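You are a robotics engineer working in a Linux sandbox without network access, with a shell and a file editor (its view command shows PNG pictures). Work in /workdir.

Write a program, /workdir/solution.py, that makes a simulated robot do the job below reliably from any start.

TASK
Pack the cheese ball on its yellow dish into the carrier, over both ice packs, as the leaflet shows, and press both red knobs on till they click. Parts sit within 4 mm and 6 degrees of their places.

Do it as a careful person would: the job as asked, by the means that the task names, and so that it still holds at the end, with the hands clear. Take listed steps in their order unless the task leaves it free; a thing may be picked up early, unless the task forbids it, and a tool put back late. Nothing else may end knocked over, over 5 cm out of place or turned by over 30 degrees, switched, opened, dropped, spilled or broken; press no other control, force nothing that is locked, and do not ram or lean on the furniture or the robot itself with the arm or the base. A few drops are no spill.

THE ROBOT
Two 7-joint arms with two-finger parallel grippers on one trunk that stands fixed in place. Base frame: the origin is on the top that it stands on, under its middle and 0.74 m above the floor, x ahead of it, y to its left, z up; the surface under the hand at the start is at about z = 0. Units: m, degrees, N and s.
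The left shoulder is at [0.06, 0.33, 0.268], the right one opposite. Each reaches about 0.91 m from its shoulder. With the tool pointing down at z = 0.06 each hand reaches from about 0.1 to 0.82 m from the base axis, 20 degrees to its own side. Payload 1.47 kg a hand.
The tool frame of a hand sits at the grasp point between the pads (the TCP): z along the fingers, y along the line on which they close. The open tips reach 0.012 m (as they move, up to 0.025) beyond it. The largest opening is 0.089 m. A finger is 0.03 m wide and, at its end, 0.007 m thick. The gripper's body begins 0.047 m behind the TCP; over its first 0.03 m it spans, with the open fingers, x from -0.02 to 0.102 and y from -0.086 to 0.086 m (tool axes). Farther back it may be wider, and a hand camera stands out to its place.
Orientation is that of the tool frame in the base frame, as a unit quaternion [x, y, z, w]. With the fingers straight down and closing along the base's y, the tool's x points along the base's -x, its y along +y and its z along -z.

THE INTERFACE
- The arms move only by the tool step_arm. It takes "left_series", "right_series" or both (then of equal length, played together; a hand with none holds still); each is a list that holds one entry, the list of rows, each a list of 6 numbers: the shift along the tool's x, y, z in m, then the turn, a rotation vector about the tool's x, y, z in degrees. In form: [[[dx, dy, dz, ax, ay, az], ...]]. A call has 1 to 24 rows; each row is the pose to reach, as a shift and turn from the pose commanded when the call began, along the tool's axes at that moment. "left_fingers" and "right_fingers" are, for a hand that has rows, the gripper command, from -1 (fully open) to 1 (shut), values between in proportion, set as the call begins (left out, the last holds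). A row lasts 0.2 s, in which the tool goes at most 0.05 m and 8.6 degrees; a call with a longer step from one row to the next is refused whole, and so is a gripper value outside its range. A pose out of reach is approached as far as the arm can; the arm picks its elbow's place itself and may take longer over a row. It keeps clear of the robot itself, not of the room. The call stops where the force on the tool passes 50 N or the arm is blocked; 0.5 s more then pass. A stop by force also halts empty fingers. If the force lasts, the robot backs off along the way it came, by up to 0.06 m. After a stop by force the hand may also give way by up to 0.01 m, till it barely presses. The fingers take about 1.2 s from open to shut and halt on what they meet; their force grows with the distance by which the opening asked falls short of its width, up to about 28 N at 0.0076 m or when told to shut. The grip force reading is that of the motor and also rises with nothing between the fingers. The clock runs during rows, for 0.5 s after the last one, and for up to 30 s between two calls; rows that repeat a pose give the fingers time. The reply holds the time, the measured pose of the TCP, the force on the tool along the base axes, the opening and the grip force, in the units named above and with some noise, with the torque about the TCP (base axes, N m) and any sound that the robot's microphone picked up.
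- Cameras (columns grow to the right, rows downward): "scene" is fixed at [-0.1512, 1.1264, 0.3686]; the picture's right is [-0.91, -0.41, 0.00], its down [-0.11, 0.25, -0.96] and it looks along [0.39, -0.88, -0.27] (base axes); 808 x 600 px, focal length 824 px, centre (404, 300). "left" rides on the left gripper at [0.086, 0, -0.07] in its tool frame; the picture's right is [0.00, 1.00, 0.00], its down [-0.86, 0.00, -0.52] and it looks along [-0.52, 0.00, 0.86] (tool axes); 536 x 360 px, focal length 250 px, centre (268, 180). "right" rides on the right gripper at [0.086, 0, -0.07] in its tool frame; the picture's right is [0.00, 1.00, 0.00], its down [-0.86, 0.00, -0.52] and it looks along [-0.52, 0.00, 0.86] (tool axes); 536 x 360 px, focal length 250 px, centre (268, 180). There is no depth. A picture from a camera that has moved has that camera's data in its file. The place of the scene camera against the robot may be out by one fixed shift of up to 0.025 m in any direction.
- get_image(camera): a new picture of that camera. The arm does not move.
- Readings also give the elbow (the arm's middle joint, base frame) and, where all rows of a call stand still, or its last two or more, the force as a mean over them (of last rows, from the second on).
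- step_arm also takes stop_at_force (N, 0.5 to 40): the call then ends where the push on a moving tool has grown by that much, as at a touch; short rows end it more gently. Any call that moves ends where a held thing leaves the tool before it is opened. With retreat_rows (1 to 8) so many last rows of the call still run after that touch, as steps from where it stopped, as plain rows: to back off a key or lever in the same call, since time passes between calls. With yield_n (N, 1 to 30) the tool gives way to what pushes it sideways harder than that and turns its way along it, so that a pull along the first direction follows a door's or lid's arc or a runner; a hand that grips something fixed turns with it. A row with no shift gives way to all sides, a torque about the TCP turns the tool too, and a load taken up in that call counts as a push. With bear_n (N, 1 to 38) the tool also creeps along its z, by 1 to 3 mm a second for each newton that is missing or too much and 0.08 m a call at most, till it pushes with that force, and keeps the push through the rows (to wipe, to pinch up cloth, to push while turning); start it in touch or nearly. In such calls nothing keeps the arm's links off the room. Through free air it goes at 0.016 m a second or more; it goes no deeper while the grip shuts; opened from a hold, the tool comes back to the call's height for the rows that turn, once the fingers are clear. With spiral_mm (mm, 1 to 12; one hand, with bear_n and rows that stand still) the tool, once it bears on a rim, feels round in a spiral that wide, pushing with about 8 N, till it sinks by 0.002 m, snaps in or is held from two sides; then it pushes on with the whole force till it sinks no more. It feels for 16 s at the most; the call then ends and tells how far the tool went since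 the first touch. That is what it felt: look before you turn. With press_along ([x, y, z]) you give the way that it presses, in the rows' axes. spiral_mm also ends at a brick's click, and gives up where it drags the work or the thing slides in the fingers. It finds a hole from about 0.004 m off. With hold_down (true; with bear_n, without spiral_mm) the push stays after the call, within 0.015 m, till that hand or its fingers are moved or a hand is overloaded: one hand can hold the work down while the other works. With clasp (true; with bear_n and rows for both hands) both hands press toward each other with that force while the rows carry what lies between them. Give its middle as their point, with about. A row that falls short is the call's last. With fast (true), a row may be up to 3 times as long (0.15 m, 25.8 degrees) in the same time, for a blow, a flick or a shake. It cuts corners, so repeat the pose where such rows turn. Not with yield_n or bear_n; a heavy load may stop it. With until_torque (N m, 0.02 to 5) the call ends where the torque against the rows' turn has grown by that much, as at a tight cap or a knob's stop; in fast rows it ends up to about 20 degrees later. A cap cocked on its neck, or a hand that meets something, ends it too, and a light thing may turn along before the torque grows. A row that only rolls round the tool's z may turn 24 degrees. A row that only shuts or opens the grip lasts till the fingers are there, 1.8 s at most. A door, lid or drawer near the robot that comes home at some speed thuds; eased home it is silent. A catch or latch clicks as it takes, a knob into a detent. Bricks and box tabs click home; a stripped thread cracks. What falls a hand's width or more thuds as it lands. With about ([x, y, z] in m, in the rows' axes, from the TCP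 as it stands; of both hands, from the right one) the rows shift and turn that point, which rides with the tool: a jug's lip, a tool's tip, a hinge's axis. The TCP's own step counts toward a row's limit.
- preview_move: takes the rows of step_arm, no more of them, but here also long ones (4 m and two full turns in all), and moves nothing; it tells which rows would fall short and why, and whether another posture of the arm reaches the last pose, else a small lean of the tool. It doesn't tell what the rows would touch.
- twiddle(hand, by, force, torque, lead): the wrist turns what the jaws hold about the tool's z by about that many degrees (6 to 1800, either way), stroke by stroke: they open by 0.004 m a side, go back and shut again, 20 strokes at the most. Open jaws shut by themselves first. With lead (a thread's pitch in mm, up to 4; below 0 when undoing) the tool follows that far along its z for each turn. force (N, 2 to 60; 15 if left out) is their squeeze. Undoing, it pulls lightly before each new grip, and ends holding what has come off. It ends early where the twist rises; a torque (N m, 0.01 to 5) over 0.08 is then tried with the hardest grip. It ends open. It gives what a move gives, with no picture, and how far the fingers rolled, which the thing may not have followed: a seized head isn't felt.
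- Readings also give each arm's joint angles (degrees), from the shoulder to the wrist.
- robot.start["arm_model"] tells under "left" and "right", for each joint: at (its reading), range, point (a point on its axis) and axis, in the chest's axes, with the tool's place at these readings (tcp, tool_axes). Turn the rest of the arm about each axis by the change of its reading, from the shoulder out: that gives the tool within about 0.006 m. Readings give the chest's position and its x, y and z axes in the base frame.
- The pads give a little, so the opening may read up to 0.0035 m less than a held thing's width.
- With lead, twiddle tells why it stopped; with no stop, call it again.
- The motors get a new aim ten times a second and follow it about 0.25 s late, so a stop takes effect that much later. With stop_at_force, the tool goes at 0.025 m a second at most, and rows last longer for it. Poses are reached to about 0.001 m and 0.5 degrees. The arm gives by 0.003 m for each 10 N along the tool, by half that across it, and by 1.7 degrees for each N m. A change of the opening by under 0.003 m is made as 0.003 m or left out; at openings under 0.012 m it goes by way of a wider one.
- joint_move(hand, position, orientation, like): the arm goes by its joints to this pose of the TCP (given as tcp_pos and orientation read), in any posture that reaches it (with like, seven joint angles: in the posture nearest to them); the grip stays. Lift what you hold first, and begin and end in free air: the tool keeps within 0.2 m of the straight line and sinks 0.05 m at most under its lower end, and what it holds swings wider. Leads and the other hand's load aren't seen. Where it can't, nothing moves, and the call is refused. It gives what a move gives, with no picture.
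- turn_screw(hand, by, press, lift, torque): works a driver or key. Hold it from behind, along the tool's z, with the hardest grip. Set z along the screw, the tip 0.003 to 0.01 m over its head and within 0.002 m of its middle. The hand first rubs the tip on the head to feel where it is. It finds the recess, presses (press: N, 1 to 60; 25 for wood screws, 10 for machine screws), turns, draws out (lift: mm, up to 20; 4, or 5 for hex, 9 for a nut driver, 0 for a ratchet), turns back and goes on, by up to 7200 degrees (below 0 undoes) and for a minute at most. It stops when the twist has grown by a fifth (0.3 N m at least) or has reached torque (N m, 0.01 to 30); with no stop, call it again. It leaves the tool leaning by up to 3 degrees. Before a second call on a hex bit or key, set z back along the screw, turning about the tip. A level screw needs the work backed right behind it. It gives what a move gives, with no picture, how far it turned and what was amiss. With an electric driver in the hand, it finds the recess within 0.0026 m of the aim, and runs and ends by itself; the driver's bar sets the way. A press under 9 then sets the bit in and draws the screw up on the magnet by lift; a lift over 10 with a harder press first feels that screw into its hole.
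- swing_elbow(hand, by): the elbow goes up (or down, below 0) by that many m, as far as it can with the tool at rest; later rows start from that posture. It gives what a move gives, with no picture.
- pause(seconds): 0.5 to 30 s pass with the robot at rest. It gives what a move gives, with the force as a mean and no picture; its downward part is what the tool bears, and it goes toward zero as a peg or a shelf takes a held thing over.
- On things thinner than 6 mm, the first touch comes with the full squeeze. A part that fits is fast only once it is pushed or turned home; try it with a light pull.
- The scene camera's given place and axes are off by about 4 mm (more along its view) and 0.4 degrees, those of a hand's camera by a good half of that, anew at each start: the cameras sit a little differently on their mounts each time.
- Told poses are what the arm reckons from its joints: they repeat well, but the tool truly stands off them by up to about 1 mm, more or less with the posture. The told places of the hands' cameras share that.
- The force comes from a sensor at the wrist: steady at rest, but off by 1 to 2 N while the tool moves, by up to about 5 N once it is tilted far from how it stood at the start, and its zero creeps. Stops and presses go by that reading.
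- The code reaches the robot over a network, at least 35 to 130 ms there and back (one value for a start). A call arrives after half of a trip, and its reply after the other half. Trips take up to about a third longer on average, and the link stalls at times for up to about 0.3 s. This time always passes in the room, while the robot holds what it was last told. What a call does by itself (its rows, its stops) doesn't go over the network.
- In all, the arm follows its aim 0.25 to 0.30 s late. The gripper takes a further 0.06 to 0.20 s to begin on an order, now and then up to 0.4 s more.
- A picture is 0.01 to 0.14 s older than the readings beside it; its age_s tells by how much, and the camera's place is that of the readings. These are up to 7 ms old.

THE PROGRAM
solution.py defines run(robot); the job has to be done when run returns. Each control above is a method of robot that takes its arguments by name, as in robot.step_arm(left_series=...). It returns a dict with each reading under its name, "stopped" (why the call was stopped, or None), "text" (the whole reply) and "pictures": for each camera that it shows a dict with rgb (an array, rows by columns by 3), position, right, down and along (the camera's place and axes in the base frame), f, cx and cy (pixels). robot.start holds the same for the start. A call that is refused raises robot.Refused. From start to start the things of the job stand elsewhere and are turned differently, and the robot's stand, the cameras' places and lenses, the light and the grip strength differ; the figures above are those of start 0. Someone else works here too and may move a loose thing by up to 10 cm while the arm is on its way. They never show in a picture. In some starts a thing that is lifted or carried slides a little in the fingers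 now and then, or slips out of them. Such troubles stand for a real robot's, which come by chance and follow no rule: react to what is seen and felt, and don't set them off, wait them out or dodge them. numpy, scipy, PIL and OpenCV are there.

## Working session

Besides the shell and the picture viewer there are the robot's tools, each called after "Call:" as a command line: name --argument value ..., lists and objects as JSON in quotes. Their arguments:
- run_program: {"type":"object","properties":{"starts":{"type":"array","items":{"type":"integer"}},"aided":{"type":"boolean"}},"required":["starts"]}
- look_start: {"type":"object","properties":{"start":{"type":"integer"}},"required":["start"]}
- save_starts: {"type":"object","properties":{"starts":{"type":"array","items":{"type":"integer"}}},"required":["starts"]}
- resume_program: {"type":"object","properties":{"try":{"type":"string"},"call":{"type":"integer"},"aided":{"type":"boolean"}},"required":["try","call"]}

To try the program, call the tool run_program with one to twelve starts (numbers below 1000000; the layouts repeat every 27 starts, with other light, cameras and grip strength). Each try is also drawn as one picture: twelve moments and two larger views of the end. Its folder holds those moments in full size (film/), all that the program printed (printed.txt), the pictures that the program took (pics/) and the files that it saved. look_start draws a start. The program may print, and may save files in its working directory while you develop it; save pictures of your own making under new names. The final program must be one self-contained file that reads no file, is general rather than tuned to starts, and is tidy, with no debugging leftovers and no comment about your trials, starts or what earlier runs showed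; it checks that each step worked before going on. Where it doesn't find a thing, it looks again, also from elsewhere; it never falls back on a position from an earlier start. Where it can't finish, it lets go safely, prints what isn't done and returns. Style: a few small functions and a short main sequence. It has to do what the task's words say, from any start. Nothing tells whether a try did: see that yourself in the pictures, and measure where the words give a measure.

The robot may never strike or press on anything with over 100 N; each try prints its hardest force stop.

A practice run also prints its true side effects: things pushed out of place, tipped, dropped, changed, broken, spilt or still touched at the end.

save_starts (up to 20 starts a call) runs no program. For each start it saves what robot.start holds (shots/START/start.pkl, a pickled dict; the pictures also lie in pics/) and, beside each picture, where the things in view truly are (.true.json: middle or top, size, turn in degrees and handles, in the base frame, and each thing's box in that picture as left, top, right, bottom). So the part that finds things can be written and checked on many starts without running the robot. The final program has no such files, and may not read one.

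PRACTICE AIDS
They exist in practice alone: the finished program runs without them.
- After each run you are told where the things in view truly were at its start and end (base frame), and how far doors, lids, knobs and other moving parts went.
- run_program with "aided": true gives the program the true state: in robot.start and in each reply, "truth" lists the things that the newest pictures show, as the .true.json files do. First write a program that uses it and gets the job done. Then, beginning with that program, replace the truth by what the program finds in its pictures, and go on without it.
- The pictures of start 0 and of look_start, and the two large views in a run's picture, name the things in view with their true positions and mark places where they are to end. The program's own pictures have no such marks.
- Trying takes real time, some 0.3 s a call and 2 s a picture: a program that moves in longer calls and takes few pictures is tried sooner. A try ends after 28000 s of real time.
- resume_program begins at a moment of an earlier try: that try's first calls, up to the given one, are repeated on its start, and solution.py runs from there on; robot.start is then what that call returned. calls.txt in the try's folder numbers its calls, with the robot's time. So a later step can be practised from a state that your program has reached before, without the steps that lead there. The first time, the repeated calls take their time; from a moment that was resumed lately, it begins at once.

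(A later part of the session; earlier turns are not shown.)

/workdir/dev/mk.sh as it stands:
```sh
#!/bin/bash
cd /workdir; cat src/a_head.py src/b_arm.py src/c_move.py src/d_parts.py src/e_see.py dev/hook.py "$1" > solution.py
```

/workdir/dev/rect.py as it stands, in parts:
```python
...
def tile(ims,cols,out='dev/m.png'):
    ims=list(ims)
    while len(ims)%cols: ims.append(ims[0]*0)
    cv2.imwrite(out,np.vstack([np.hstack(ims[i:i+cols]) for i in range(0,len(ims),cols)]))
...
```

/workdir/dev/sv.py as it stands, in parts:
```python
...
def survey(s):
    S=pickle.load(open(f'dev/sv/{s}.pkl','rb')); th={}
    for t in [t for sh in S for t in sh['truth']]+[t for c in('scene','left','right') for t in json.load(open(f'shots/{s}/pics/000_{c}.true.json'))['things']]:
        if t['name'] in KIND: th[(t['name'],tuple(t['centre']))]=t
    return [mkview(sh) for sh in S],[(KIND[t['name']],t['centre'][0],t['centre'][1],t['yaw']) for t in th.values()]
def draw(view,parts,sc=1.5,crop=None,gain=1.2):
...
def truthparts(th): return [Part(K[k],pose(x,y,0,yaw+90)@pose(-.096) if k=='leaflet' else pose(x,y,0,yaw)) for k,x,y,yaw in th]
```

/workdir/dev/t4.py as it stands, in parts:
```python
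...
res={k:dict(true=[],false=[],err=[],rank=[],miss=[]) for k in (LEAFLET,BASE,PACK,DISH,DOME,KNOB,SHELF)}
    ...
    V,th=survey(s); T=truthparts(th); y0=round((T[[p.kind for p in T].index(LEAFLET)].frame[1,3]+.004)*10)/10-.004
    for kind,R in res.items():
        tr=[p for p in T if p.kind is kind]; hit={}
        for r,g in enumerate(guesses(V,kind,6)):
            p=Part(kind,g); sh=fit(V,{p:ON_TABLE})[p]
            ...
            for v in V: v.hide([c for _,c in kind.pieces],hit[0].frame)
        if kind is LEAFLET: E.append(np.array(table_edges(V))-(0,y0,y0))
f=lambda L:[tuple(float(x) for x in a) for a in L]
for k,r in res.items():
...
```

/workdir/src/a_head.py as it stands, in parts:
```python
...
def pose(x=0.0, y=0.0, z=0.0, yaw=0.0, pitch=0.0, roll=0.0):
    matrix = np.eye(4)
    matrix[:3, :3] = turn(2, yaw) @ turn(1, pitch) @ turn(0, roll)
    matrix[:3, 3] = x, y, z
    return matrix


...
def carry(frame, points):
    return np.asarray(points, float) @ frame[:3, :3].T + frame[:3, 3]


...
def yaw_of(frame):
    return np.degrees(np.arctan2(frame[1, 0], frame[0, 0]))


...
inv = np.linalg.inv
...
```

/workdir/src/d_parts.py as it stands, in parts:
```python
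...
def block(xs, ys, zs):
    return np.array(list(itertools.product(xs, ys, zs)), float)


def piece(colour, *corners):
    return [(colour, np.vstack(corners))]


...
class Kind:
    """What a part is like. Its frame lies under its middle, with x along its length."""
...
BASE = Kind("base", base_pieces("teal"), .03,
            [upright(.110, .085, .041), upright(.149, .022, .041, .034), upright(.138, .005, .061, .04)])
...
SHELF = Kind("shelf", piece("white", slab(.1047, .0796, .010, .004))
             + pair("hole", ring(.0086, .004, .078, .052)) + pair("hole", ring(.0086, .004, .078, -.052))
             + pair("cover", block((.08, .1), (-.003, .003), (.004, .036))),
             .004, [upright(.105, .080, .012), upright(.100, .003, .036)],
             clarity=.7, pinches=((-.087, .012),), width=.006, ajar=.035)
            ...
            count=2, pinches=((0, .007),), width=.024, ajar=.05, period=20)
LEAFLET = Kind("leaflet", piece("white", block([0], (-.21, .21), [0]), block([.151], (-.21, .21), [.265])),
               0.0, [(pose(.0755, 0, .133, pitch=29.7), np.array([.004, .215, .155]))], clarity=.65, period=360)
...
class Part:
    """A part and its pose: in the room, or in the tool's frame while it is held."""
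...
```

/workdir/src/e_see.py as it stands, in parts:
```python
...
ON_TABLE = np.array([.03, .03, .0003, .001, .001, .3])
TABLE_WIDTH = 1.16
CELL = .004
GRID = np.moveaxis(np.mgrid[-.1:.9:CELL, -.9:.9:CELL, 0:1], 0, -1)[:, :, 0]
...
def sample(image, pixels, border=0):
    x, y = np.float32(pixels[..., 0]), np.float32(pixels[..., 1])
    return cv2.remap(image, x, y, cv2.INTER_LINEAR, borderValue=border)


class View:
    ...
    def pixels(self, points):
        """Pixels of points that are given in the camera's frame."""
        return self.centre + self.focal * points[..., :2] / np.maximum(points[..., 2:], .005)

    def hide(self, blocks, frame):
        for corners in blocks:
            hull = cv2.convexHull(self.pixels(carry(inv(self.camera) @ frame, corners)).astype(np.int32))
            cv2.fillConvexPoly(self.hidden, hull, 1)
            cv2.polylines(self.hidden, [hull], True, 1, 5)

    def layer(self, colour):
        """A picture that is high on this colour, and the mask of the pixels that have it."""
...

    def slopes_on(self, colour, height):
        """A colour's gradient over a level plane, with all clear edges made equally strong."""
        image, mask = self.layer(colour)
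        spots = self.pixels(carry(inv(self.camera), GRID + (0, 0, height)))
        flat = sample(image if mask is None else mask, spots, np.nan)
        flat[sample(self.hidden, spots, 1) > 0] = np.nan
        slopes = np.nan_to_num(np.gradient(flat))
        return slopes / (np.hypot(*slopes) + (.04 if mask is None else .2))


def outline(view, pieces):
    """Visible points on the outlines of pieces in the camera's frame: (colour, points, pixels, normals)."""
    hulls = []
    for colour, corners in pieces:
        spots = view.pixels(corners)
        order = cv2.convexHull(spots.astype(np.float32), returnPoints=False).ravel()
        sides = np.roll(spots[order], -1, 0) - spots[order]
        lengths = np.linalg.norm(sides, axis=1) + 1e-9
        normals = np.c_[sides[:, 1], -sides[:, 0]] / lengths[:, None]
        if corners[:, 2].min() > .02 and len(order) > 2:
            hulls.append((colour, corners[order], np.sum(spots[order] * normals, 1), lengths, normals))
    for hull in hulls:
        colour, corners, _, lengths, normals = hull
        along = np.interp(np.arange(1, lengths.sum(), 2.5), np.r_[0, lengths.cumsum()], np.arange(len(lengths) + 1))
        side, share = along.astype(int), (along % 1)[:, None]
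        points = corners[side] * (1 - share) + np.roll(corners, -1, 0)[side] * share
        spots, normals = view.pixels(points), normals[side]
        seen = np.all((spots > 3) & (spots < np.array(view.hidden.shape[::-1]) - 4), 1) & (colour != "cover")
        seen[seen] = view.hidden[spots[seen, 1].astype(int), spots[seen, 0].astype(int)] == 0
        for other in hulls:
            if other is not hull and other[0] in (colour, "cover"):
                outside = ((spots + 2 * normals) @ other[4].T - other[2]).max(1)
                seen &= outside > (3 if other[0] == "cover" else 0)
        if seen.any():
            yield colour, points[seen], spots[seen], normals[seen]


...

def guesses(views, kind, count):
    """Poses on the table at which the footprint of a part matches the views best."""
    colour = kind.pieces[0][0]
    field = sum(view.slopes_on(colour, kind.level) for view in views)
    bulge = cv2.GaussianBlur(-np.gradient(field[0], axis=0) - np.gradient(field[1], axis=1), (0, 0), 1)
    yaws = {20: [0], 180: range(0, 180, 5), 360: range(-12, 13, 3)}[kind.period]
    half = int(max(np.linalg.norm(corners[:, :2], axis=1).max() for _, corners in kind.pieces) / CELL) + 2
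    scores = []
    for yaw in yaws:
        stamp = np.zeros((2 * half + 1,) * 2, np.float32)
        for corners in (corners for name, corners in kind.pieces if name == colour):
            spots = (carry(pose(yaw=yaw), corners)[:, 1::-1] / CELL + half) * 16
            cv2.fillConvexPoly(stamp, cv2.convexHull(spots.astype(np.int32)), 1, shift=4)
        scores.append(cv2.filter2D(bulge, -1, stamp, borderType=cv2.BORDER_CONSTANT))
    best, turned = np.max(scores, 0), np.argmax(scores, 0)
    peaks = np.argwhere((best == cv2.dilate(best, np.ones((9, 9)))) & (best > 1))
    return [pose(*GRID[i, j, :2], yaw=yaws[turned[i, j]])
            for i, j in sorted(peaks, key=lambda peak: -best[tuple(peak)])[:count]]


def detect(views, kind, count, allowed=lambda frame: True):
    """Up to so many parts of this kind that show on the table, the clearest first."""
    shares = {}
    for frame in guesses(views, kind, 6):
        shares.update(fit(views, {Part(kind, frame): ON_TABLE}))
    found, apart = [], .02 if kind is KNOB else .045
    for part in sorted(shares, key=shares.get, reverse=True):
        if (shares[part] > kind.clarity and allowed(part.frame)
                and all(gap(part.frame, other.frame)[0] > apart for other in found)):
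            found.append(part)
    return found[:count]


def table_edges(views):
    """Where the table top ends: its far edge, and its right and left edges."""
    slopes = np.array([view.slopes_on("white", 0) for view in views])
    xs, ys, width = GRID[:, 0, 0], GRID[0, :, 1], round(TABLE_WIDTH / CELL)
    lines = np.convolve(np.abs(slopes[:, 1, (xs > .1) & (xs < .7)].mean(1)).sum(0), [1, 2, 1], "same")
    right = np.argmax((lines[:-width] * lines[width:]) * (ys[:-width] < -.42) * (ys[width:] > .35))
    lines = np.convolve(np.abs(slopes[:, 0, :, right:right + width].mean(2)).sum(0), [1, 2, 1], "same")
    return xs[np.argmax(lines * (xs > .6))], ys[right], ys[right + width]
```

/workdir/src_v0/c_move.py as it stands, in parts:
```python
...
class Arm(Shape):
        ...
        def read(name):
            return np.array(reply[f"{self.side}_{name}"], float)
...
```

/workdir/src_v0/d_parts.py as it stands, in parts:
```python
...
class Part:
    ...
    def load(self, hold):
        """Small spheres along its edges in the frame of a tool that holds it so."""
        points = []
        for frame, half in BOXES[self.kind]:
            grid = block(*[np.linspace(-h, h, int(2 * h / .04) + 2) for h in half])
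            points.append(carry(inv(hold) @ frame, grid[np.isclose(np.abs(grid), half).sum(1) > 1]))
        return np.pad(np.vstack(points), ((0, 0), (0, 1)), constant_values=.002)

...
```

```bash
cd /workdir; cat dev/e2.py; echo ------; sed -n '/^class Part/,$p' src_v0/d_parts.py; cat dev/truth.py; ls runs shots | head -60
```

```text
KIND={'carrier base':'base','ice pack':'pack','carrier shelf':'shelf','cheese ball dish':'dish','carrier dome':'dome','locking knob':'knob','leaflet':'leaflet'}
POLE=np.vstack([beads((0,0,0),(0,0,.06),.045),beads((-.07,0,.09),(.04,0,.09),.025),beads((0,0,.1),(-.14,0,.65),.022)])
TABLE=box((-9,9),(-9,9),(-1,0))
SEATS=[('pack',pose(0,.04,.004)),('pack',pose(0,-.04,.004)),('shelf',pose(z=.030)),('dish',pose(z=.034)),('dome',pose(z=.0405)),('knob',pose(.133,0,.0445)),('knob',pose(-.133,0,.0445))]
def run(robot):
    robot=Spy(robot)
    try: go(robot)
    finally: robot.dump()
def go(robot):
    A=[Arm(robot,k) for k in('left','right')]
    th={}
    def snap(a):
        r=robot.get_image(camera=a.side); return r['truth']
    def show(tr,kinds):
        for t in tr:
            if KIND[t['name']] in kinds: log('    ',t['name'],np.array(t['centre']),t['yaw'],t.get('tilt'),t.get('foot_top_z'))
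    for t in robot.start['truth']: th[(t['name'],tuple(t['centre']))]=t
    lf=[t for t in th.values() if t['name']=='leaflet'][0]; y0=round((lf['centre'][1]+.004)*10)/10-.004
    room=[box((.74,9),(-9,9),(-1,9)),box((-9,9),(-9,y0-.585),(-1,9)),box((.11,9),(y0+.575,9),(-1,.17)),box((.2,9),(y0+.7,9),(0,.47)),(pose(*lf['centre'][:2],.133,lf['yaw']+90,36),np.array([.003,.21,.165]))]
    parts=[]
    def space(a,work=()):
        o=A[a is A[0]]
        return dict(solid=room+[b for q in parts if q not in work for b in q.boxes()],work=[TABLE]+[b for q in work for b in q.boxes()],robot=np.vstack([POLE]+o.spheres(PARKED if a.plan else o.joints)))
    def park(a):
        a.plan=False
        if gap(a.at,a.tool(PARKED))[0]>.02: a.travel([PARKED],space(a))
    for a in A:
        park(a)
        for t in snap(a): th[(t['name'],tuple(t['centre']))]=t
    parts+=[Part(KIND[t['name']],pose(*t['centre'][:2],0,t['yaw'])) for t in th.values() if t['name']!='leaflet']
    base=[p for p in parts if p.kind=='base'][0]; done=[base]
    for kind,seat in SEATS:
        goal=base.frame@seat; best=(np.inf,)
        for p in parts:
            if p.kind!=kind or p in done: continue
            for a in A:
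                a.plan=True
                for c,h in p.holds():
                    if c>best[0]: break
                    load=p.load(h); ends=[]
                    for frame,work,op in ((p.frame,[p],AJAR[kind]),(goal,done+[p],WIDTH[kind]+.01)):
                        opts=[]
                        for f in p.twins(frame):
                            T=f@h; H=raised(T,LIFT[kind])
                            opts.append((*a.station([T,H,a.top_of(H,load)],space(a,work),op),f))
                        ends.append(min(opts,key=lambda o:o[0]))
                    tot=c+ends[0][0]+ends[1][0]
                    if tot<best[0]: best=(tot,p,a,h,ends)
                a.plan=False
        if len(best)==1: log('NO PLAN',kind); continue
        tot,p,a,h,((_,r1,f1),(_,r2,f2))=best; load=p.load(h)
        log('=====',kind,a.side,round(tot,2),'lean',np.degrees(np.arcsin(h[2,0])).round(),h[:3,3],r1[0].round(),r2[0].round())
        park(A[a is A[0]])
        a.travel(r1[:0:-1],space(a,[p]))
        tr=snap(a); show(tr,[kind])
        t=min([t for t in tr if KIND[t['name']]==kind],key=lambda t:np.linalg.norm(t['centre'][:2]-f1[:2,3]))
        f1=pose(*t['centre'][:2],0,yaw_of(f1)+(0 if kind=='knob' else wrap(t['yaw']-yaw_of(f1),180)))
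        T=f1@h
        a.set_fingers(AJAR[kind]); a.settle(raised(T,.04)); snap(a)
        a.glide(T,.005,stop_at_force=10)
        a.set_fingers(0); a.step(np.zeros((3,6))); show(snap(a),[kind])
        a.glide(raised(T,LIFT[kind]),.008); a.step(np.zeros((3,6))); show(snap(a),[kind])
        a.travel(r2[:0:-1],space(a,done+[p]),load)
        T=f2@h
        a.settle(raised(T,LIFT[kind])); show(snap(a),[kind,'base'])
        a.settle(raised(T,.035)); show(snap(a),[kind]); log('goal',f2[:3,3],yaw_of(f2),'tcp',T[:3,3])
        a.glide(raised(T,-.006),.002,stop_at_force=6); a.step(np.zeros((3,6))); show(snap(a),[kind])
        if kind=='knob':
            for n in (10,20,30):
                a.step(np.zeros((8,6)),bear_n=n); show(snap(a),[kind])
        a.set_fingers(WIDTH[kind]+(.01 if kind=='pack' else .02))
        a.glide(raised(a.at,.06),.01); p.frame=f2; done.append(p); show(snap(a),[kind,'base'])
    for a in A: park(a)
------
class Part:
    """A part and where it was last seen."""

    def __init__(self, kind, frame):
        self.kind, self.frame = kind, frame

    def boxes(self):
        return [(self.frame @ frame, half) for frame, half in BOXES[self.kind]]

    def load(self, hold):
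        """Small spheres along its edges in the frame of a tool that holds it so."""
        points = []
        for frame, half in BOXES[self.kind]:
            grid = block(*[np.linspace(-h, h, int(2 * h / .04) + 2) for h in half])
            points.append(carry(inv(hold) @ frame, grid[np.isclose(np.abs(grid), half).sum(1) > 1]))
        return np.pad(np.vstack(points), ((0, 0), (0, 1)), constant_values=.002)

    def holds(self):
        """Ways to hold it, plainest first: (cost, the tool's pose in the part's frame)."""
        ways = []
        for (x, height), lean in itertools.product(HOLDS[self.kind], (0, -10, -20, -30, 10, 20, 30, 40)):
            tip = pose(x, 0, height + .010 * abs(np.sin(np.radians(lean)))) @ DOWN @ pose(pitch=lean)
            cost = abs(lean) / 25 + 10 * abs(x - HOLDS[self.kind][0][0]) ** .5 / 8
            ways.append((cost, tip @ pose(z=-tip_reach(WIDTH[self.kind]))))
        return sorted(ways, key=lambda way: way[0])

    def twins(self, frame):
        """The frames in which it looks the same as in this one."""
        return [frame @ pose(yaw=yaw) for yaw in range(0, 360, 20 if self.kind == "knob" else 180)]
import json,pickle,numpy as np
KIND={'carrier base':'base','ice pack':'pack','carrier shelf':'shelf','cheese ball dish':'dish','carrier dome':'dome','locking knob':'knob','leaflet':'leaflet'}
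def layout(s):
    th={}
    for c in ('scene','left','right'):
        for t in json.load(open(f'shots/{s}/pics/000_{c}.true.json'))['things']:
            th[(t['name'],tuple(t['centre']))]=t
    return [(KIND[t['name']],t['centre'][0],t['centre'][1],t['yaw']) for t in th.values()]
runs:
002_start1
004_start1
005_start9
006_start0
007_start0
007_start1
007_start2
007_start3
007_start4
007_start5
007_start6
007_start7
007_start8
008_start10
008_start11
008_start12
008_start13
008_start14
008_start15
008_start16
008_start17
008_start9
009_start18
009_start19
009_start20
009_start21
009_start22
009_start23
009_start24
009_start25
009_start26

shots:
0
1
10
11
12
13
14
15
16
17
18
19
2
20
21
22
23
24
25
26
3
4
5
6
7
8
```

View /workdir/start0/pics/000_scene.png

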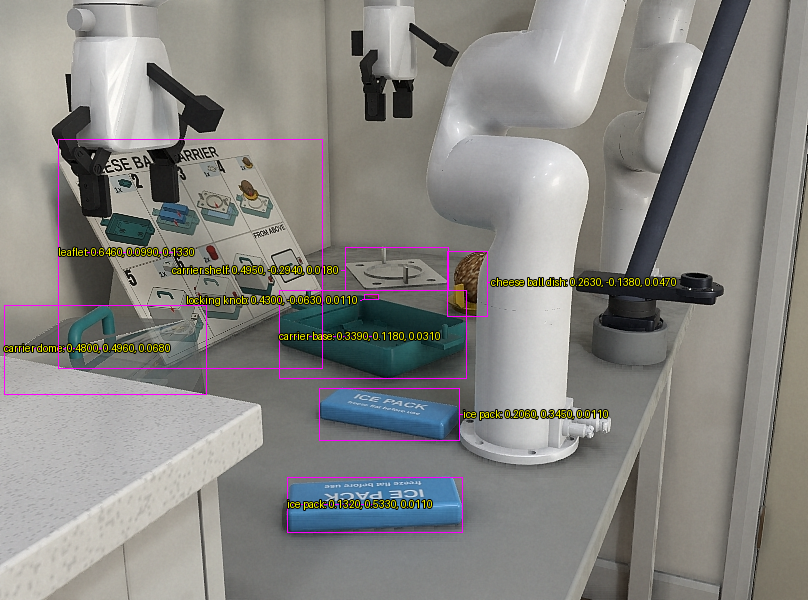

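```bash
cd /workdir; python - <<'E'
import re
p='src/e_see.py'; s=open(p).read()
old=s[s.index('def guesses('):s.index('def detect(')]
new='''def guesses(views, kind, count, allowed):
    """Poses on the table at which the footprint of a part matches the views best."""
    colour = kind.pieces[0][0]
    field = sum(view.slopes_on(colour, kind.level) for view in views)
    bulge = cv2.GaussianBlur(-np.gradient(field[0], axis=0) - np.gradient(field[1], axis=1), (0, 0), 1)
    footprint = [corners[np.abs(corners[:, 2] - kind.level) < .05] for name, corners in kind.pieces if name == colour]
    yaws = {20: [0], 180: range(0, 180, 5), 360: range(-12, 13, 3)}[kind.period]
    half = int(np.linalg.norm(np.vstack(footprint)[:, :2], axis=1).max() / CELL) + 2
    scores = []
    for yaw in yaws:
        stamp = np.zeros((2 * half + 1,) * 2, np.float32)
        for corners in footprint:
            spots = (carry(pose(yaw=yaw), corners)[:, 1::-1] / CELL + half) * 16
            cv2.fillConvexPoly(stamp, cv2.convexHull(spots.astype(np.int32)), 1, shift=4)
        scores.append(cv2.filter2D(bulge, -1, stamp, borderType=cv2.BORDER_CONSTANT))
    best, turned = np.max(scores, 0), np.argmax(scores, 0)
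    peaks = np.argwhere((best == cv2.dilate(best, np.ones((9, 9)))) & (best > 1))
    frames = (pose(*GRID[i, j, :2], yaw=yaws[turned[i, j]])
              for i, j in sorted(peaks, key=lambda peak: -best[tuple(peak)]))
    return list(itertools.islice(filter(allowed, frames), count))


'''
s=s.replace(old,new)
s=s.replace("for frame in guesses(views, kind, 6):","for frame in guesses(views, kind, 6, allowed):")
old=s[s.index('def table_edges('):]
new='''def table_edges(views):
    """Where the table top ends, as dark lines show it: its far edge, and its right and left edges."""
    def darkness(slope):
        return np.maximum(np.convolve(slope, [1, 1, 0, -1, -1], "same"), 0)
    slopes = sum(view.slopes_on("white", 0) for view in views)
    xs, ys, width = GRID[:, 0, 0], GRID[0, :, 1], round(TABLE_WIDTH / CELL)
    lines = darkness(slopes[1, (xs > .1) & (xs < .7)].mean(0))
    right = np.argmax((lines[:-width] + lines[width:]) * (ys[:-width] < -.42) * (ys[width:] > .35))
    lines = darkness(slopes[0, :, right:right + width].mean(1))
    return xs[np.argmax(lines * (xs > .6))], ys[right], ys[right + width]
'''
s=s.replace(old,new).replace("TABLE_WIDTH = 1.16","TABLE_WIDTH = 1.18")
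open(p,'w').write(s)
p='src/d_parts.py'; s=open(p).read()
s=s.replace('''LEAFLET = Kind("leaflet", piece("white", block([0], (-.21, .21), [0]), block([.151], (-.21, .21), [.265])),''','''LEAFLET = Kind("leaflet", piece("white", *[block([.57 * z], (-.21, .21), [z]) for z in (0, .04, .265)]),''')
open(p,'w').write(s)
p='dev/t4.py'; s=open(p).read()
s=s.replace("guesses(V,kind,6)","guesses(V,kind,6,ok)").replace("    for kind,R in res.items():","    ok=lambda f: True\n    for kind,R in res.items():")
s=s.replace("if kind is LEAFLET: E.append(np.array(table_edges(V))-(0,y0,y0))","if kind is LEAFLET:\n            e=table_edges(V); E.append(np.array(e)-(0,y0,y0)); ok=lambda f,e=e: -.05<f[0,3]<e[0] and e[1]<f[1,3]<e[2]")
open(p,'w').write(s)
E
python dev/t4.py
```

```text
leaflet miss [2, 24] rank [13  6  1  2  2  1] maxerr [4.535 0.901] 
  worst true [(0.8, 22.0), (0.83, 8.0), (0.85, 11.0), (0.87, 15.0)] 
  best false [(0.71, 4.0, 0.073, 0.0), (0.71, 5.0, 0.07, 0.0), (0.72, 16.0, 0.052, 0.0), (0.75, 17.0, 0.028, 0.0)]
base miss [] rank [27] maxerr [5.552 0.652] 
  worst true [(0.93, 11.0), (0.94, 6.0), (0.95, 2.0), (0.95, 4.0)] 
  best false [(0.3, 12.0, 0.035, 90.0), (0.32, 16.0, 0.034, 90.0), (0.35, 20.0, 0.034, 90.0), (0.36, 20.0, 0.032, 90.0)]
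ice pack miss [] rank [27 27] maxerr [11.06   4.264] 
  worst true [(0.58, 5.0), (0.59, 17.0), (0.61, 10.0), (0.61, 24.0)] 
  best false [(0.39, 23.0, 0.067, 88.0), (0.41, 0.0, 0.067, 89.0), (0.41, 9.0, 0.071, 90.0), (0.42, 16.0, 0.07, 89.0)]
dish miss [] rank [27] maxerr [7.016 1.014] 
  worst true [(0.75, 11.0), (0.89, 8.0), (0.89, 15.0), (0.89, 26.0)] 
  best false [(0.28, 7.0, 0.096, 3.0), (0.37, 12.0, 0.001, 72.0), (0.58, 13.0, 0.005, 79.0), (0.61, 17.0, 0.002, 39.0)]
dome miss [] rank [27] maxerr [5.396 0.668] 
  worst true [(0.65, 22.0), (0.65, 24.0), (0.67, 5.0), (0.68, 20.0)] 
  best false [(0.23, 19.0, 0.033, 88.0), (0.24, 0.0, 0.037, 89.0), (0.31, 13.0, 0.037, 89.0), (0.35, 10.0, 0.035, 89.0)]
knob miss [] rank [27 27] maxerr [10.502  0.   ] 
  worst true [(0.67, 11.0), (0.71, 11.0), (0.78, 23.0), (0.8, 24.0)] 
  best false [(0.16, 2.0, 0.493, 0.0), (0.2, 2.0, 0.54, 0.0), (0.21, 24.0, 0.288, 0.0), (0.23, 24.0, 0.21, 0.0)]
shelf miss [14] rank [20  2  2  2] maxerr [7.941 0.714] 
  worst true [(0.83, 11.0), (0.97, 22.0), (0.99, 0.0), (0.99, 16.0)] 
  best false [(0.55, 22.0, 0.035, 90.0), (0.58, 9.0, 0.039, 90.0), (0.58, 16.0, 0.036, 90.0), (0.59, 16.0, 0.034, 1.0)]
[[ 0.74   0.736  0.704  0.74   0.736  0.736  0.74   0.744  0.74   0.74   0.744  0.736  0.74   0.74   0.74   0.74   0.74   0.74   0.736  0.74   0.744  0.736  0.744  0.74   0.74   0.736  0.74 ]
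 [-0.588 -0.584 -0.536 -0.584 -0.588 -0.584 -0.58  -0.584 -0.584 -0.588 -0.584 -0.588 -0.536 -0.588 -0.584 -0.588 -0.588 -0.584 -0.584 -0.588 -0.58  -0.584 -0.588 -0.584 -0.636 -0.584 -0.584]
 [ 0.592  0.596  0.644  0.596  0.592  0.596  0.6    0.596  0.596  0.592  0.596  0.592  0.644  0.592  0.596  0.592  0.592  0.596  0.596  0.592  0.6    0.596  0.592  0.596  0.544  0.596  0.596]]
64.17603325843811
```

```bash
cd /workdir; cat > dev/t5.py <<'E'
exec(open('dev/sv.py').read())
for s in range(27):
    V,th=survey(s); e=table_edges(V); l=[t for t in th if t[0]=='leaflet'][0]; b=[t for t in th if t[0]=='base'][0]
    print(s,np.round(e,3),'leaf',np.round(l[1:],3),'dy',round(l[2]-(e[1]+e[2])/2,3),'base',np.round(b[1:],3))
V,th=survey(14); T=truthparts(th)
tile([draw(v,[p for p in T if p.kind in(SHELF,LEAFLET)],1) for v in V],2)
E
python dev/t5.py
```

```text
0 [ 0.736 -0.492  0.688] leaf [  0.646   0.099 -90.   ] dy 0.001 base [  0.339   0.118 162.   ]
1 [ 0.736 -0.488  0.692] leaf [  0.63    0.126 -87.   ] dy 0.024 base [  0.402   0.068 -98.   ]
2 [ 0.704 -0.74   0.44 ] leaf [  0.586  -0.154 -90.   ] dy -0.004 base [   0.287   -0.138 -171.   ]
3 [ 0.74  -0.788  0.392] leaf [  0.638  -0.212 -91.   ] dy -0.014 base [  0.404  -0.198 -99.   ]
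4 [ 0.74  -0.492  0.688] leaf [  0.636   0.096 -90.   ] dy -0.002 base [ 0.255  0.059 32.   ]
5 [ 0.736 -0.588  0.592] leaf [  0.636  -0.004 -90.   ] dy -0.006 base [  0.401   0.009 -87.   ]
6 [ 0.74  -0.784  0.396] leaf [  0.636  -0.204 -90.   ] dy -0.01 base [ 0.304 -0.224  5.   ]
7 [ 0.744 -0.688  0.492] leaf [  0.636  -0.104 -90.   ] dy -0.006 base [  0.369  -0.11  -88.   ]
8 [ 0.74  -0.688  0.492] leaf [  0.643  -0.094 -90.   ] dy 0.004 base [  0.409  -0.052 -87.   ]
9 [ 0.74  -0.492  0.688] leaf [  0.632   0.11  -95.   ] dy 0.012 base [  0.4     0.181 -87.   ]
10 [ 0.744 -0.788  0.392] leaf [  0.641  -0.175 -89.   ] dy 0.023 base [  0.418  -0.185 -86.   ]
11 [ 0.736 -0.792  0.388] leaf [  0.636  -0.204 -90.   ] dy -0.002 base [   0.355   -0.191 -171.   ]
12 [ 0.74 -0.54  0.64] leaf [  0.628   0.017 -91.   ] dy -0.033 base [  0.382   0.049 -90.   ]
13 [ 0.74  -0.692  0.488] leaf [  0.623  -0.12  -92.   ] dy -0.018 base [ 0.325 -0.144  1.   ]
14 [ 0.74  -0.688  0.492] leaf [  0.65   -0.109 -90.   ] dy -0.011 base [  0.396  -0.125 -84.   ]
15 [ 0.74  -0.692  0.488] leaf [  0.642  -0.124 -91.   ] dy -0.022 base [  0.376  -0.109 -92.   ]
16 [ 0.74  -0.492  0.688] leaf [  0.635   0.108 -87.   ] dy 0.01 base [  0.367   0.048 -92.   ]
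17 [ 0.74  -0.588  0.592] leaf [  0.625  -0.042 -86.   ] dy -0.044 base [  0.394   0.016 -84.   ]
18 [ 0.74  -0.688  0.492] leaf [  0.636  -0.104 -90.   ] dy -0.006 base [  0.409  -0.094 -80.   ]
19 [ 0.74  -0.692  0.488] leaf [  0.634  -0.125 -91.   ] dy -0.023 base [  0.409  -0.089 -84.   ]
20 [ 0.74  -0.584  0.596] leaf [  0.605  -0.05  -89.   ] dy -0.056 base [  0.402  -0.002 -91.   ]
21 [ 0.736 -0.788  0.392] leaf [  0.633  -0.19  -91.   ] dy 0.008 base [  0.418  -0.205 -92.   ]
22 [ 0.744 -0.492  0.688] leaf [  0.602   0.095 -90.   ] dy -0.003 base [   0.31     0.058 -179.   ]
23 [ 0.744 -0.488  0.692] leaf [  0.637   0.136 -90.   ] dy 0.034 base [ 0.402  0.169 84.   ]
24 [ 0.74 -0.54  0.64] leaf [  0.637   0.099 -87.   ] dy 0.049 base [  0.37    0.053 -94.   ]
25 [ 0.736 -0.688  0.492] leaf [  0.645  -0.082 -90.   ] dy 0.016 base [  0.416  -0.081 -96.   ]
26 [ 0.74  -0.788  0.392] leaf [  0.636  -0.204 -90.   ] dy -0.006 base [  0.41   -0.197 -83.   ]
```

View /workdir/dev/m.png

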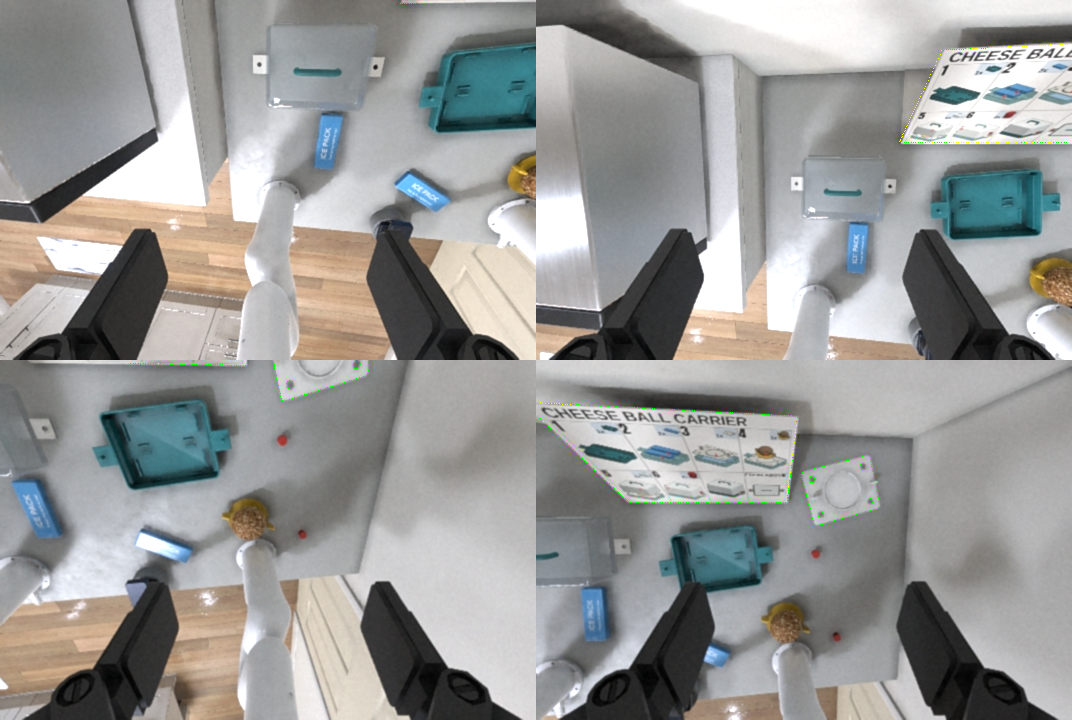

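```bash
cd /workdir; cat > dev/t5.py <<'E'
exec(open('dev/sv.py').read())
ims=[]
for s,kind in ((14,SHELF),(2,LEAFLET),(24,LEAFLET)):
    V,th=survey(s); T=truthparts(th); t=[p for p in T if p.kind is kind][0]
    if kind is SHELF:
        for p in T:
            if p.kind in(LEAFLET,BASE):
                for v in V: v.hide([c for _,c in p.kind.pieces],p.frame)
    print(s,t.frame[:2,3],yaw_of(t.frame))
    for g in guesses(V,kind,10,lambda f:True):
        p=Part(kind,g); sh=fit(V,{p:ON_TABLE})[p]; print('   ',g[:2,3],round(yaw_of(g)),round(sh,2),p.frame[:2,3],round(yaw_of(p.frame)))
    field = sum(view.slopes_on('white', kind.level) for view in V)
    im=np.stack([field[0],field[1],field[0]*0],-1)*60+128
    ims.append(np.clip(im[::-1,::-1],0,255).astype(np.uint8))
tile(ims,2)
E
python dev/t5.py
```

```text
14 [ 0.589 -0.48 ] -75.0
    [ 0.008 -0.196] 115 0.38 [ 0.009 -0.188] 116
    [ 0.028 -0.188] 90 0.4 [ 0.026 -0.189] 90
    [0.208 0.352] 135 0.33 [0.224 0.335] 134
    [0.048 0.168] 0 0.22 [0.058 0.188] -11
    [ 0.236 -0.16 ] 145 0.24 [ 0.227 -0.165] 144
    [0.232 0.328] 0 0.37 [0.233 0.322] -3
    [0.256 0.352] 90 0.34 [0.259 0.346] 88
    [ 0.592 -0.48 ] 105 1.0 [ 0.589 -0.481] 105
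    [0.22  0.088] 175 0.28 [0.229 0.084] 179
    [0.048 0.2  ] 0 0.3 [0.049 0.204] -1
2 [ 0.49  -0.154] 0.0
    [ 0.448 -0.14 ] 0 0.27 [ 0.436 -0.128] -2
    [ 0.448 -0.104] 0 0.23 [ 0.436 -0.104] -1
    [ 0.452 -0.212] 0 0.29 [ 0.438 -0.207] 2
    [ 0.452 -0.292] 0 0.26 [ 0.447 -0.296] 4
    [ 0.452 -0.332] 3 0.21 [ 0.449 -0.323] 4
    [ 0.456 -0.372] 3 0.19 [ 0.454 -0.377] 4
    [ 0.132 -0.016] 3 0.25 [ 0.139 -0.022] 7
    [ 0.496 -0.164] 0 0.91 [ 0.496 -0.153] 0
    [ 0.136 -0.152] 3 0.19 [ 0.14  -0.164] 5
    [0.128 0.068] 0 0.21 [0.122 0.066] 1
24 [0.541 0.094] 3.0000000000000004
    [0.492 0.136] 0 0.28 [0.492 0.143] -3
    [0.5   0.068] 3 0.24 [0.503 0.083] 3
    [ 0.504 -0.032] 6 0.22 [ 0.496 -0.032] 11
    [ 0.508 -0.064] 6 0.19 [ 0.509 -0.078] 8
    [0.484 0.204] 6 0.15 [0.467 0.2  ] 11
    [0.308 0.192] 3 0.23 [0.305 0.203] 3
    [0.48  0.236] 6 0.18 [0.458 0.217] 9
    [ 0.464 -0.08 ] -12 0.21 [ 0.461 -0.073] -13
    [0.264 0.188] -12 0.13 [0.264 0.178] -11
    [-0.052  0.296] 0 0.22 [-0.07   0.322] 4
```

View /workdir/dev/m.png

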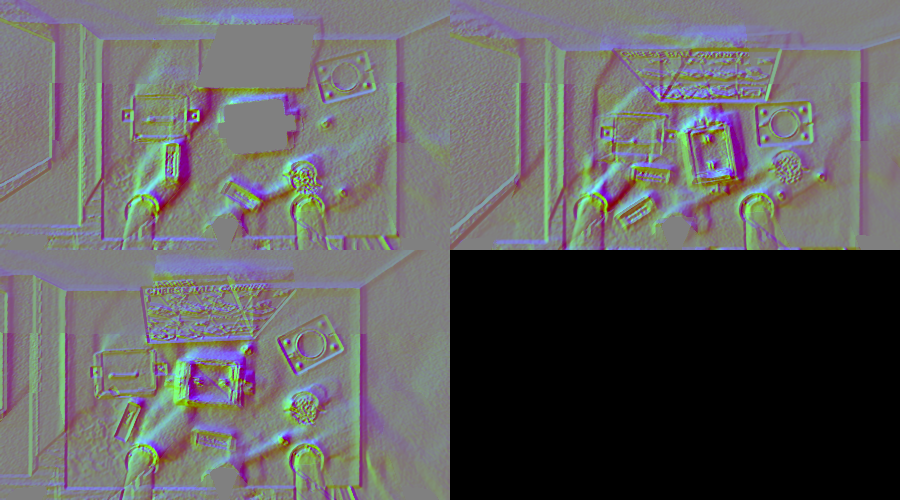

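```bash
cd /workdir; python - <<'E'
p='src/e_see.py'; s=open(p).read()
old=s[s.index('    def slopes_on('):s.index('def outline(')]
new='''    def slopes_on(self, colour, height):
        """A colour's sharp edges on a level plane as gradients of like strength; NaN out of sight."""
        image, mask = self.layer(colour)
        spots = self.pixels(carry(inv(self.camera), GRID + (0, 0, height)))
        flat = sample(image if mask is None else mask, spots, np.nan)
        flat[sample(self.hidden, spots, 1) > 0] = np.nan
        slopes = np.array(np.gradient(flat))
        if mask is None:
            slopes -= [cv2.medianBlur(np.nan_to_num(slope), 5) for slope in slopes]
        return slopes / (np.hypot(*slopes) + (.04 if mask is None else .2))


def edge_map(views, colour, height):
    slopes = np.array([view.slopes_on(colour, height) for view in views])
    return np.nansum(slopes, 0) / np.sqrt(np.maximum(np.isfinite(slopes).sum(0), 1))


'''
s=s.replace(old,new)
s=s.replace("field = sum(view.slopes_on(colour, kind.level) for view in views)","field = edge_map(views, colour, kind.level)")
s=s.replace('slopes = sum(view.slopes_on("white", 0) for view in views)','slopes = edge_map(views, "white", 0)')
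open(p,'w').write(s)
E
sed -i 's/E.append(np.array(e)-(0,y0,y0))/E.append(np.array(e))/' dev/t4.py
python dev/t4.py
```

```text
leaflet miss [] rank [27] maxerr [5.667 0.917] 
  worst true [(0.8, 22.0), (0.83, 8.0), (0.84, 11.0), (0.87, 15.0)] 
  best false [(0.7, 20.0, 0.045, 0.0), (0.72, 16.0, 0.05, 0.0), (0.72, 17.0, 0.069, 0.0), (0.76, 17.0, 0.031, 0.0)]
base miss [] rank [27] maxerr [5.552 0.652] 
  worst true [(0.93, 11.0), (0.94, 6.0), (0.95, 2.0), (0.95, 4.0)] 
  best false [(0.3, 12.0, 0.035, 90.0), (0.32, 16.0, 0.034, 90.0), (0.35, 20.0, 0.034, 90.0), (0.36, 20.0, 0.032, 90.0)]
ice pack miss [] rank [27 27] maxerr [11.06   4.264] 
  worst true [(0.58, 5.0), (0.58, 10.0), (0.59, 17.0), (0.61, 24.0)] 
  best false [(0.41, 9.0, 0.071, 90.0), (0.42, 16.0, 0.07, 89.0), (0.45, 21.0, 0.063, 90.0), (0.47, 8.0, 0.068, 1.0)]
dish miss [] rank [27] maxerr [7.016 0.879] 
  worst true [(0.75, 11.0), (0.89, 8.0), (0.89, 15.0), (0.89, 26.0)] 
  best false [(0.26, 15.0, 0.006, 82.0), (0.28, 7.0, 0.096, 3.0), (0.37, 12.0, 0.001, 72.0), (0.61, 17.0, 0.002, 39.0)]
dome miss [] rank [27] maxerr [5.396 0.668] 
  worst true [(0.65, 22.0), (0.65, 24.0), (0.67, 5.0), (0.68, 20.0)] 
  best false [(0.23, 12.0, 0.043, 89.0), (0.23, 19.0, 0.033, 88.0), (0.24, 0.0, 0.037, 89.0), (0.35, 10.0, 0.035, 89.0)]
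knob miss [26] rank [27 26] maxerr [10.502  0.   ] 
  worst true [(0.67, 11.0), (0.71, 11.0), (0.78, 23.0), (0.8, 24.0)] 
  best false []
shelf miss [] rank [27] maxerr [7.941 0.713] 
  worst true [(0.83, 11.0), (0.97, 22.0), (0.99, 0.0), (0.99, 16.0)] 
  best false [(0.62, 14.0, 0.035, 89.0), (0.62, 25.0, 0.037, 90.0), (0.64, 6.0, 0.038, 90.0), (0.64, 20.0, 0.031, 0.0)]
[[ 0.74   0.736  0.696  0.74   0.736  0.736  0.74   0.744  0.744  0.736  0.744  0.736  0.744  0.74   0.74   0.74   0.74   0.74   0.736  0.74   0.744  0.736  0.744  0.74   0.736  0.736  0.74 ]
 [-0.492 -0.484 -0.744 -0.788 -0.492 -0.588 -0.788 -0.696 -0.688 -0.492 -0.788 -0.792 -0.54  -0.692 -0.688 -0.692 -0.492 -0.588 -0.688 -0.692 -0.584 -0.788 -0.484 -0.488 -0.54  -0.688 -0.744]
 [ 0.688  0.696  0.436  0.392  0.688  0.592  0.392  0.484  0.492  0.688  0.392  0.388  0.64   0.488  0.492  0.488  0.688  0.592  0.492  0.488  0.596  0.392  0.696  0.692  0.64   0.492  0.436]]
63.42904710769653
```

```bash
cd /workdir; sed -i 's/& (best > 1))/\& (best > .4))/' src/e_see.py; cat > dev/t5.py <<'E'
exec(open('dev/sv.py').read())
import pickle
def darkness(slope): return np.maximum(np.convolve(slope, [1, 1, 0, -1, -1], "same"), 0)
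xs, ys, width = GRID[:, 0, 0], GRID[0, :, 1], round(TABLE_WIDTH / CELL)
im=[];im2=[]
for s in range(27):
    V,th=survey(s); slopes=edge_map(V,'white',0)
    sl=slopes[1, (xs > .0) & (xs < .65)].mean(0); lines = darkness(sl)
    ok=(ys[:-width] < -.42) * (ys[width:] > .35)
    l2=cv2.dilate(lines[None].astype(np.float32),np.ones((1,3)))[0]
    out=[]
    for sc in (lines[:-width] + lines[width:], lines[:-width]*lines[width:], l2[:-width]*l2[width:]):
        sc=sc*ok; i=sc.argmax(); s2=sc.copy(); s2[max(i-4,0):i+5]=0
        out.append((round(ys[i],3).item(),round(s2.max()/sc.max(),2).item()))
    fl=darkness(slopes[0, :, i:i + width].mean(1))*(xs>.6); j=fl.argmax(); f2=fl.copy(); f2[j-4:j+5]=0
    print(s,out,round(xs[j],3),round(f2.max()/fl.max(),2)); im.append(sl); im2.append(slopes[0, :, i:i + width].mean(1))
im=np.clip(np.hstack([im,im2])*200+128,0,255).astype(np.uint8)
cv2.imwrite('dev/m.png',cv2.resize(im,None,fx=2,fy=8,interpolation=0))
E
python dev/t5.py
```

```text
0 [(-0.492, 0.21), (-0.492, 0.04), (-0.492, 0.029999999329447746)] 0.74 0.95
1 [(-0.484, 0.29), (-0.488, 0.01), (-0.488, 0.029999999329447746)] 0.736 0.58
2 [(-0.74, 0.9), (-0.74, 0.11), (-0.74, 0.17000000178813934)] 0.704 0.47
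3 [(-0.744, 0.94), (-0.784, 0.11), (-0.788, 0.09000000357627869)] 0.788 0.79
4 [(-0.492, 0.17), (-0.492, 0.02), (-0.492, 0.029999999329447746)] 0.78 0.85
5 [(-0.588, 0.28), (-0.588, 0.01), (-0.592, 0.07000000029802322)] 0.736 0.65
6 [(-0.74, 0.94), (-0.784, 0.16), (-0.788, 0.07000000029802322)] 0.74 0.73
7 [(-0.696, 0.65), (-0.688, 0.32), (-0.688, 0.05000000074505806)] 0.744 0.88
8 [(-0.688, 0.42), (-0.688, 0.11), (-0.688, 0.07999999821186066)] 0.792 0.96
9 [(-0.492, 0.23), (-0.492, 0.05), (-0.496, 0.03999999910593033)] 0.74 0.34
10 [(-0.788, 0.83), (-0.788, 0.11), (-0.792, 0.10000000149011612)] 0.744 0.94
11 [(-0.788, 0.87), (-0.788, 0.02), (-0.792, 0.25)] 0.736 0.97
12 [(-0.54, 0.19), (-0.54, 0.02), (-0.544, 0.029999999329447746)] 0.74 0.61
13 [(-0.692, 0.49), (-0.692, 0.04), (-0.692, 0.029999999329447746)] 0.74 0.59
14 [(-0.688, 0.45), (-0.688, 0.08), (-0.692, 0.05000000074505806)] 0.74 0.82
15 [(-0.692, 0.5), (-0.692, 0.04), (-0.692, 0.05000000074505806)] 0.74 0.72
16 [(-0.492, 0.17), (-0.492, 0.02), (-0.492, 0.07000000029802322)] 0.74 0.39
17 [(-0.588, 0.25), (-0.588, 0.03), (-0.588, 0.029999999329447746)] 0.74 0.73
18 [(-0.688, 0.3), (-0.688, 0.03), (-0.692, 0.029999999329447746)] 0.776 0.67
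19 [(-0.692, 0.33), (-0.692, 0.01), (-0.692, 0.05000000074505806)] 0.74 0.83
20 [(-0.584, 0.32), (-0.588, 0.03), (-0.588, 0.029999999329447746)] 0.744 0.52
21 [(-0.788, 0.87), (-0.788, 0.25), (-0.792, 0.33000001311302185)] 0.736 0.41
22 [(-0.492, 0.16), (-0.488, 0.02), (-0.488, 0.019999999552965164)] 0.744 0.62
23 [(-0.488, 0.12), (-0.488, 0.01), (-0.492, 0.019999999552965164)] 0.78 0.6
24 [(-0.54, 0.2), (-0.54, 0.03), (-0.544, 0.03999999910593033)] 0.736 0.51
25 [(-0.688, 0.32), (-0.688, 0.03), (-0.692, 0.029999999329447746)] 0.792 0.78
26 [(-0.744, 0.7), (-0.748, 0.28), (-0.792, 0.09000000357627869)] 0.776 0.98
```

View /workdir/dev/m.png

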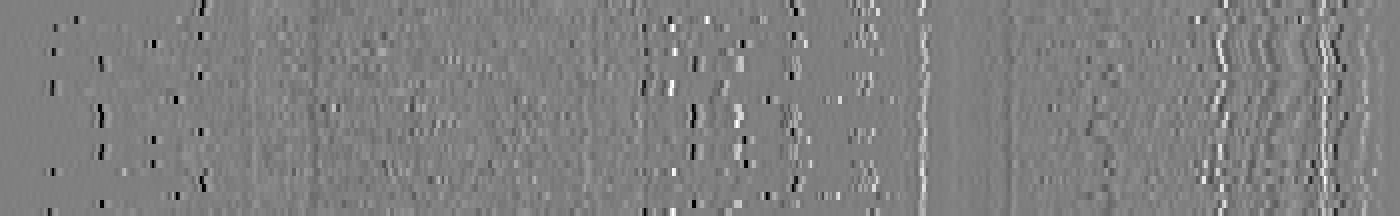

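```bash
cd /workdir; grep -n -i "heard\|snap\|stopped" runs/006_start0/log.txt | cut -c1-330 | head -20; python - <<'E'
import pickle
S=pickle.load(open('runs/006_start0/shots.pkl','rb')); print(list(S[50]['rd'].keys()))
for i in (51,52,53,54): print({k:v for k,v in S[i]['rd'].items() if not k.startswith(('left','right','chest'))})
E
cat runs/006_start0/printed.txt | tail -5; ls runs/006_start0
```

```text
49:36 44.8 step r [0.3446, 0.0733, 0.0572] F [-0.5, -0.1, 0.5] M [0.16, 0.13, 0.02] w 0.0526 28.0 {'stop_at_force': 6} ["stopped in row 8 (right hand): the force on the tool changed by as much as was asked; the commanded pose now lies on the row's line, as far along as the tool got"]
105:74 91.6 step l [0.3556, 0.1548, 0.0354] F [-0.1, -0.2, -2.0] M [0.04, -0.01, 0.01] w 0.053 27.4 {'stop_at_force': 6} ["stopped in row 20 (left hand): the force on the tool changed by as much as was asked; the commanded pose now lies on the row's line, as far along as the tool got"]
156:112 137.6 step r [0.4221, 0.0905, 0.0754] F [-0.6, -0.4, 0.0] M [-0.04, -0.07, 0.0] w 0.0059 27.6 {'stop_at_force': 6} ["stopped in row 16 (right hand): the force on the tool changed by as much as was asked; the commanded pose now lies on the row's line, as far along as the tool got"]
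204:149 181.0 step l [0.4095, 0.0952, 0.096] F [-0.2, 0.2, -4.9] M [-0.15, -0.33, 0.04] w 0.0059 27.6 {'stop_at_force': 6} ["stopped in row 14 (left hand): the force on the tool changed by as much as was asked; the commanded pose now lies on the row's line, as far along as the tool got"]
248:182 217.6 step l [0.3393, 0.1176, 0.2019] F [-0.3, 0.0, -2.3] M [0.02, -0.09, 0.01] w 0.0129 28.2 {'stop_at_force': 6} ["stopped in row 10 (left hand): the force on the tool changed by as much as was asked; the commanded pose now lies on the row's line, as far along as the tool got"]
297:220 265.6 step r [0.2082, 0.161, 0.0947] F [-0.2, -1.3, 0.6] M [0.17, -0.02, 0.05] w 0.0238 27.7 {'stop_at_force': 6} ["stopped in row 12 (right hand): the force on the tool changed by as much as was asked; the commanded pose now lies on the row's line, as far along as the tool got"]
304:225 271.2 step r [0.2108, 0.1615, 0.0804] F [-5.6, -7.2, 20.8] M [-0.14, 0.03, 0.02] w 0.0238 27.6 {'bear_n': 20} ['heard: snap']
359:263 315.2 step l [0.4697, 0.075, 0.0949] F [-0.7, -0.2, 0.0] M [0.04, -0.03, 0.01] w 0.0238 28.2 {'stop_at_force': 6} ["stopped in row 12 (left hand): the force on the tool changed by as much as was asked; the commanded pose now lies on the row's line, as far along as the tool got"]
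['stopped', 'clock', 'left_tcp_pos', 'left_orientation', 'left_wrist_force', 'left_mean force', 'left_wrist_torque', 'left_gripper_width', 'left_finger_force', 'left_joint angles', 'left_elbow', 'right_tcp_pos', 'right_orientation', 'right_wrist_force', 'right_mean force', 'right_wrist_torque', 'right_gripper_width', 'right_finger_force', 'right_joint angles', 'right_elbow', "right joints allow a turn about the tool's z of", 'chest position', 'chest axes', 'heard']
{'stopped': None, 'clock': 273.4}
{'stopped': None, 'clock': 277.5}
{'stopped': None, 'clock': 290.6}
{'stopped': None, 'clock': 294.4}
calls.txt
film
film.png
log.txt
pics
printed.txt
shots.pkl
solution.py
```

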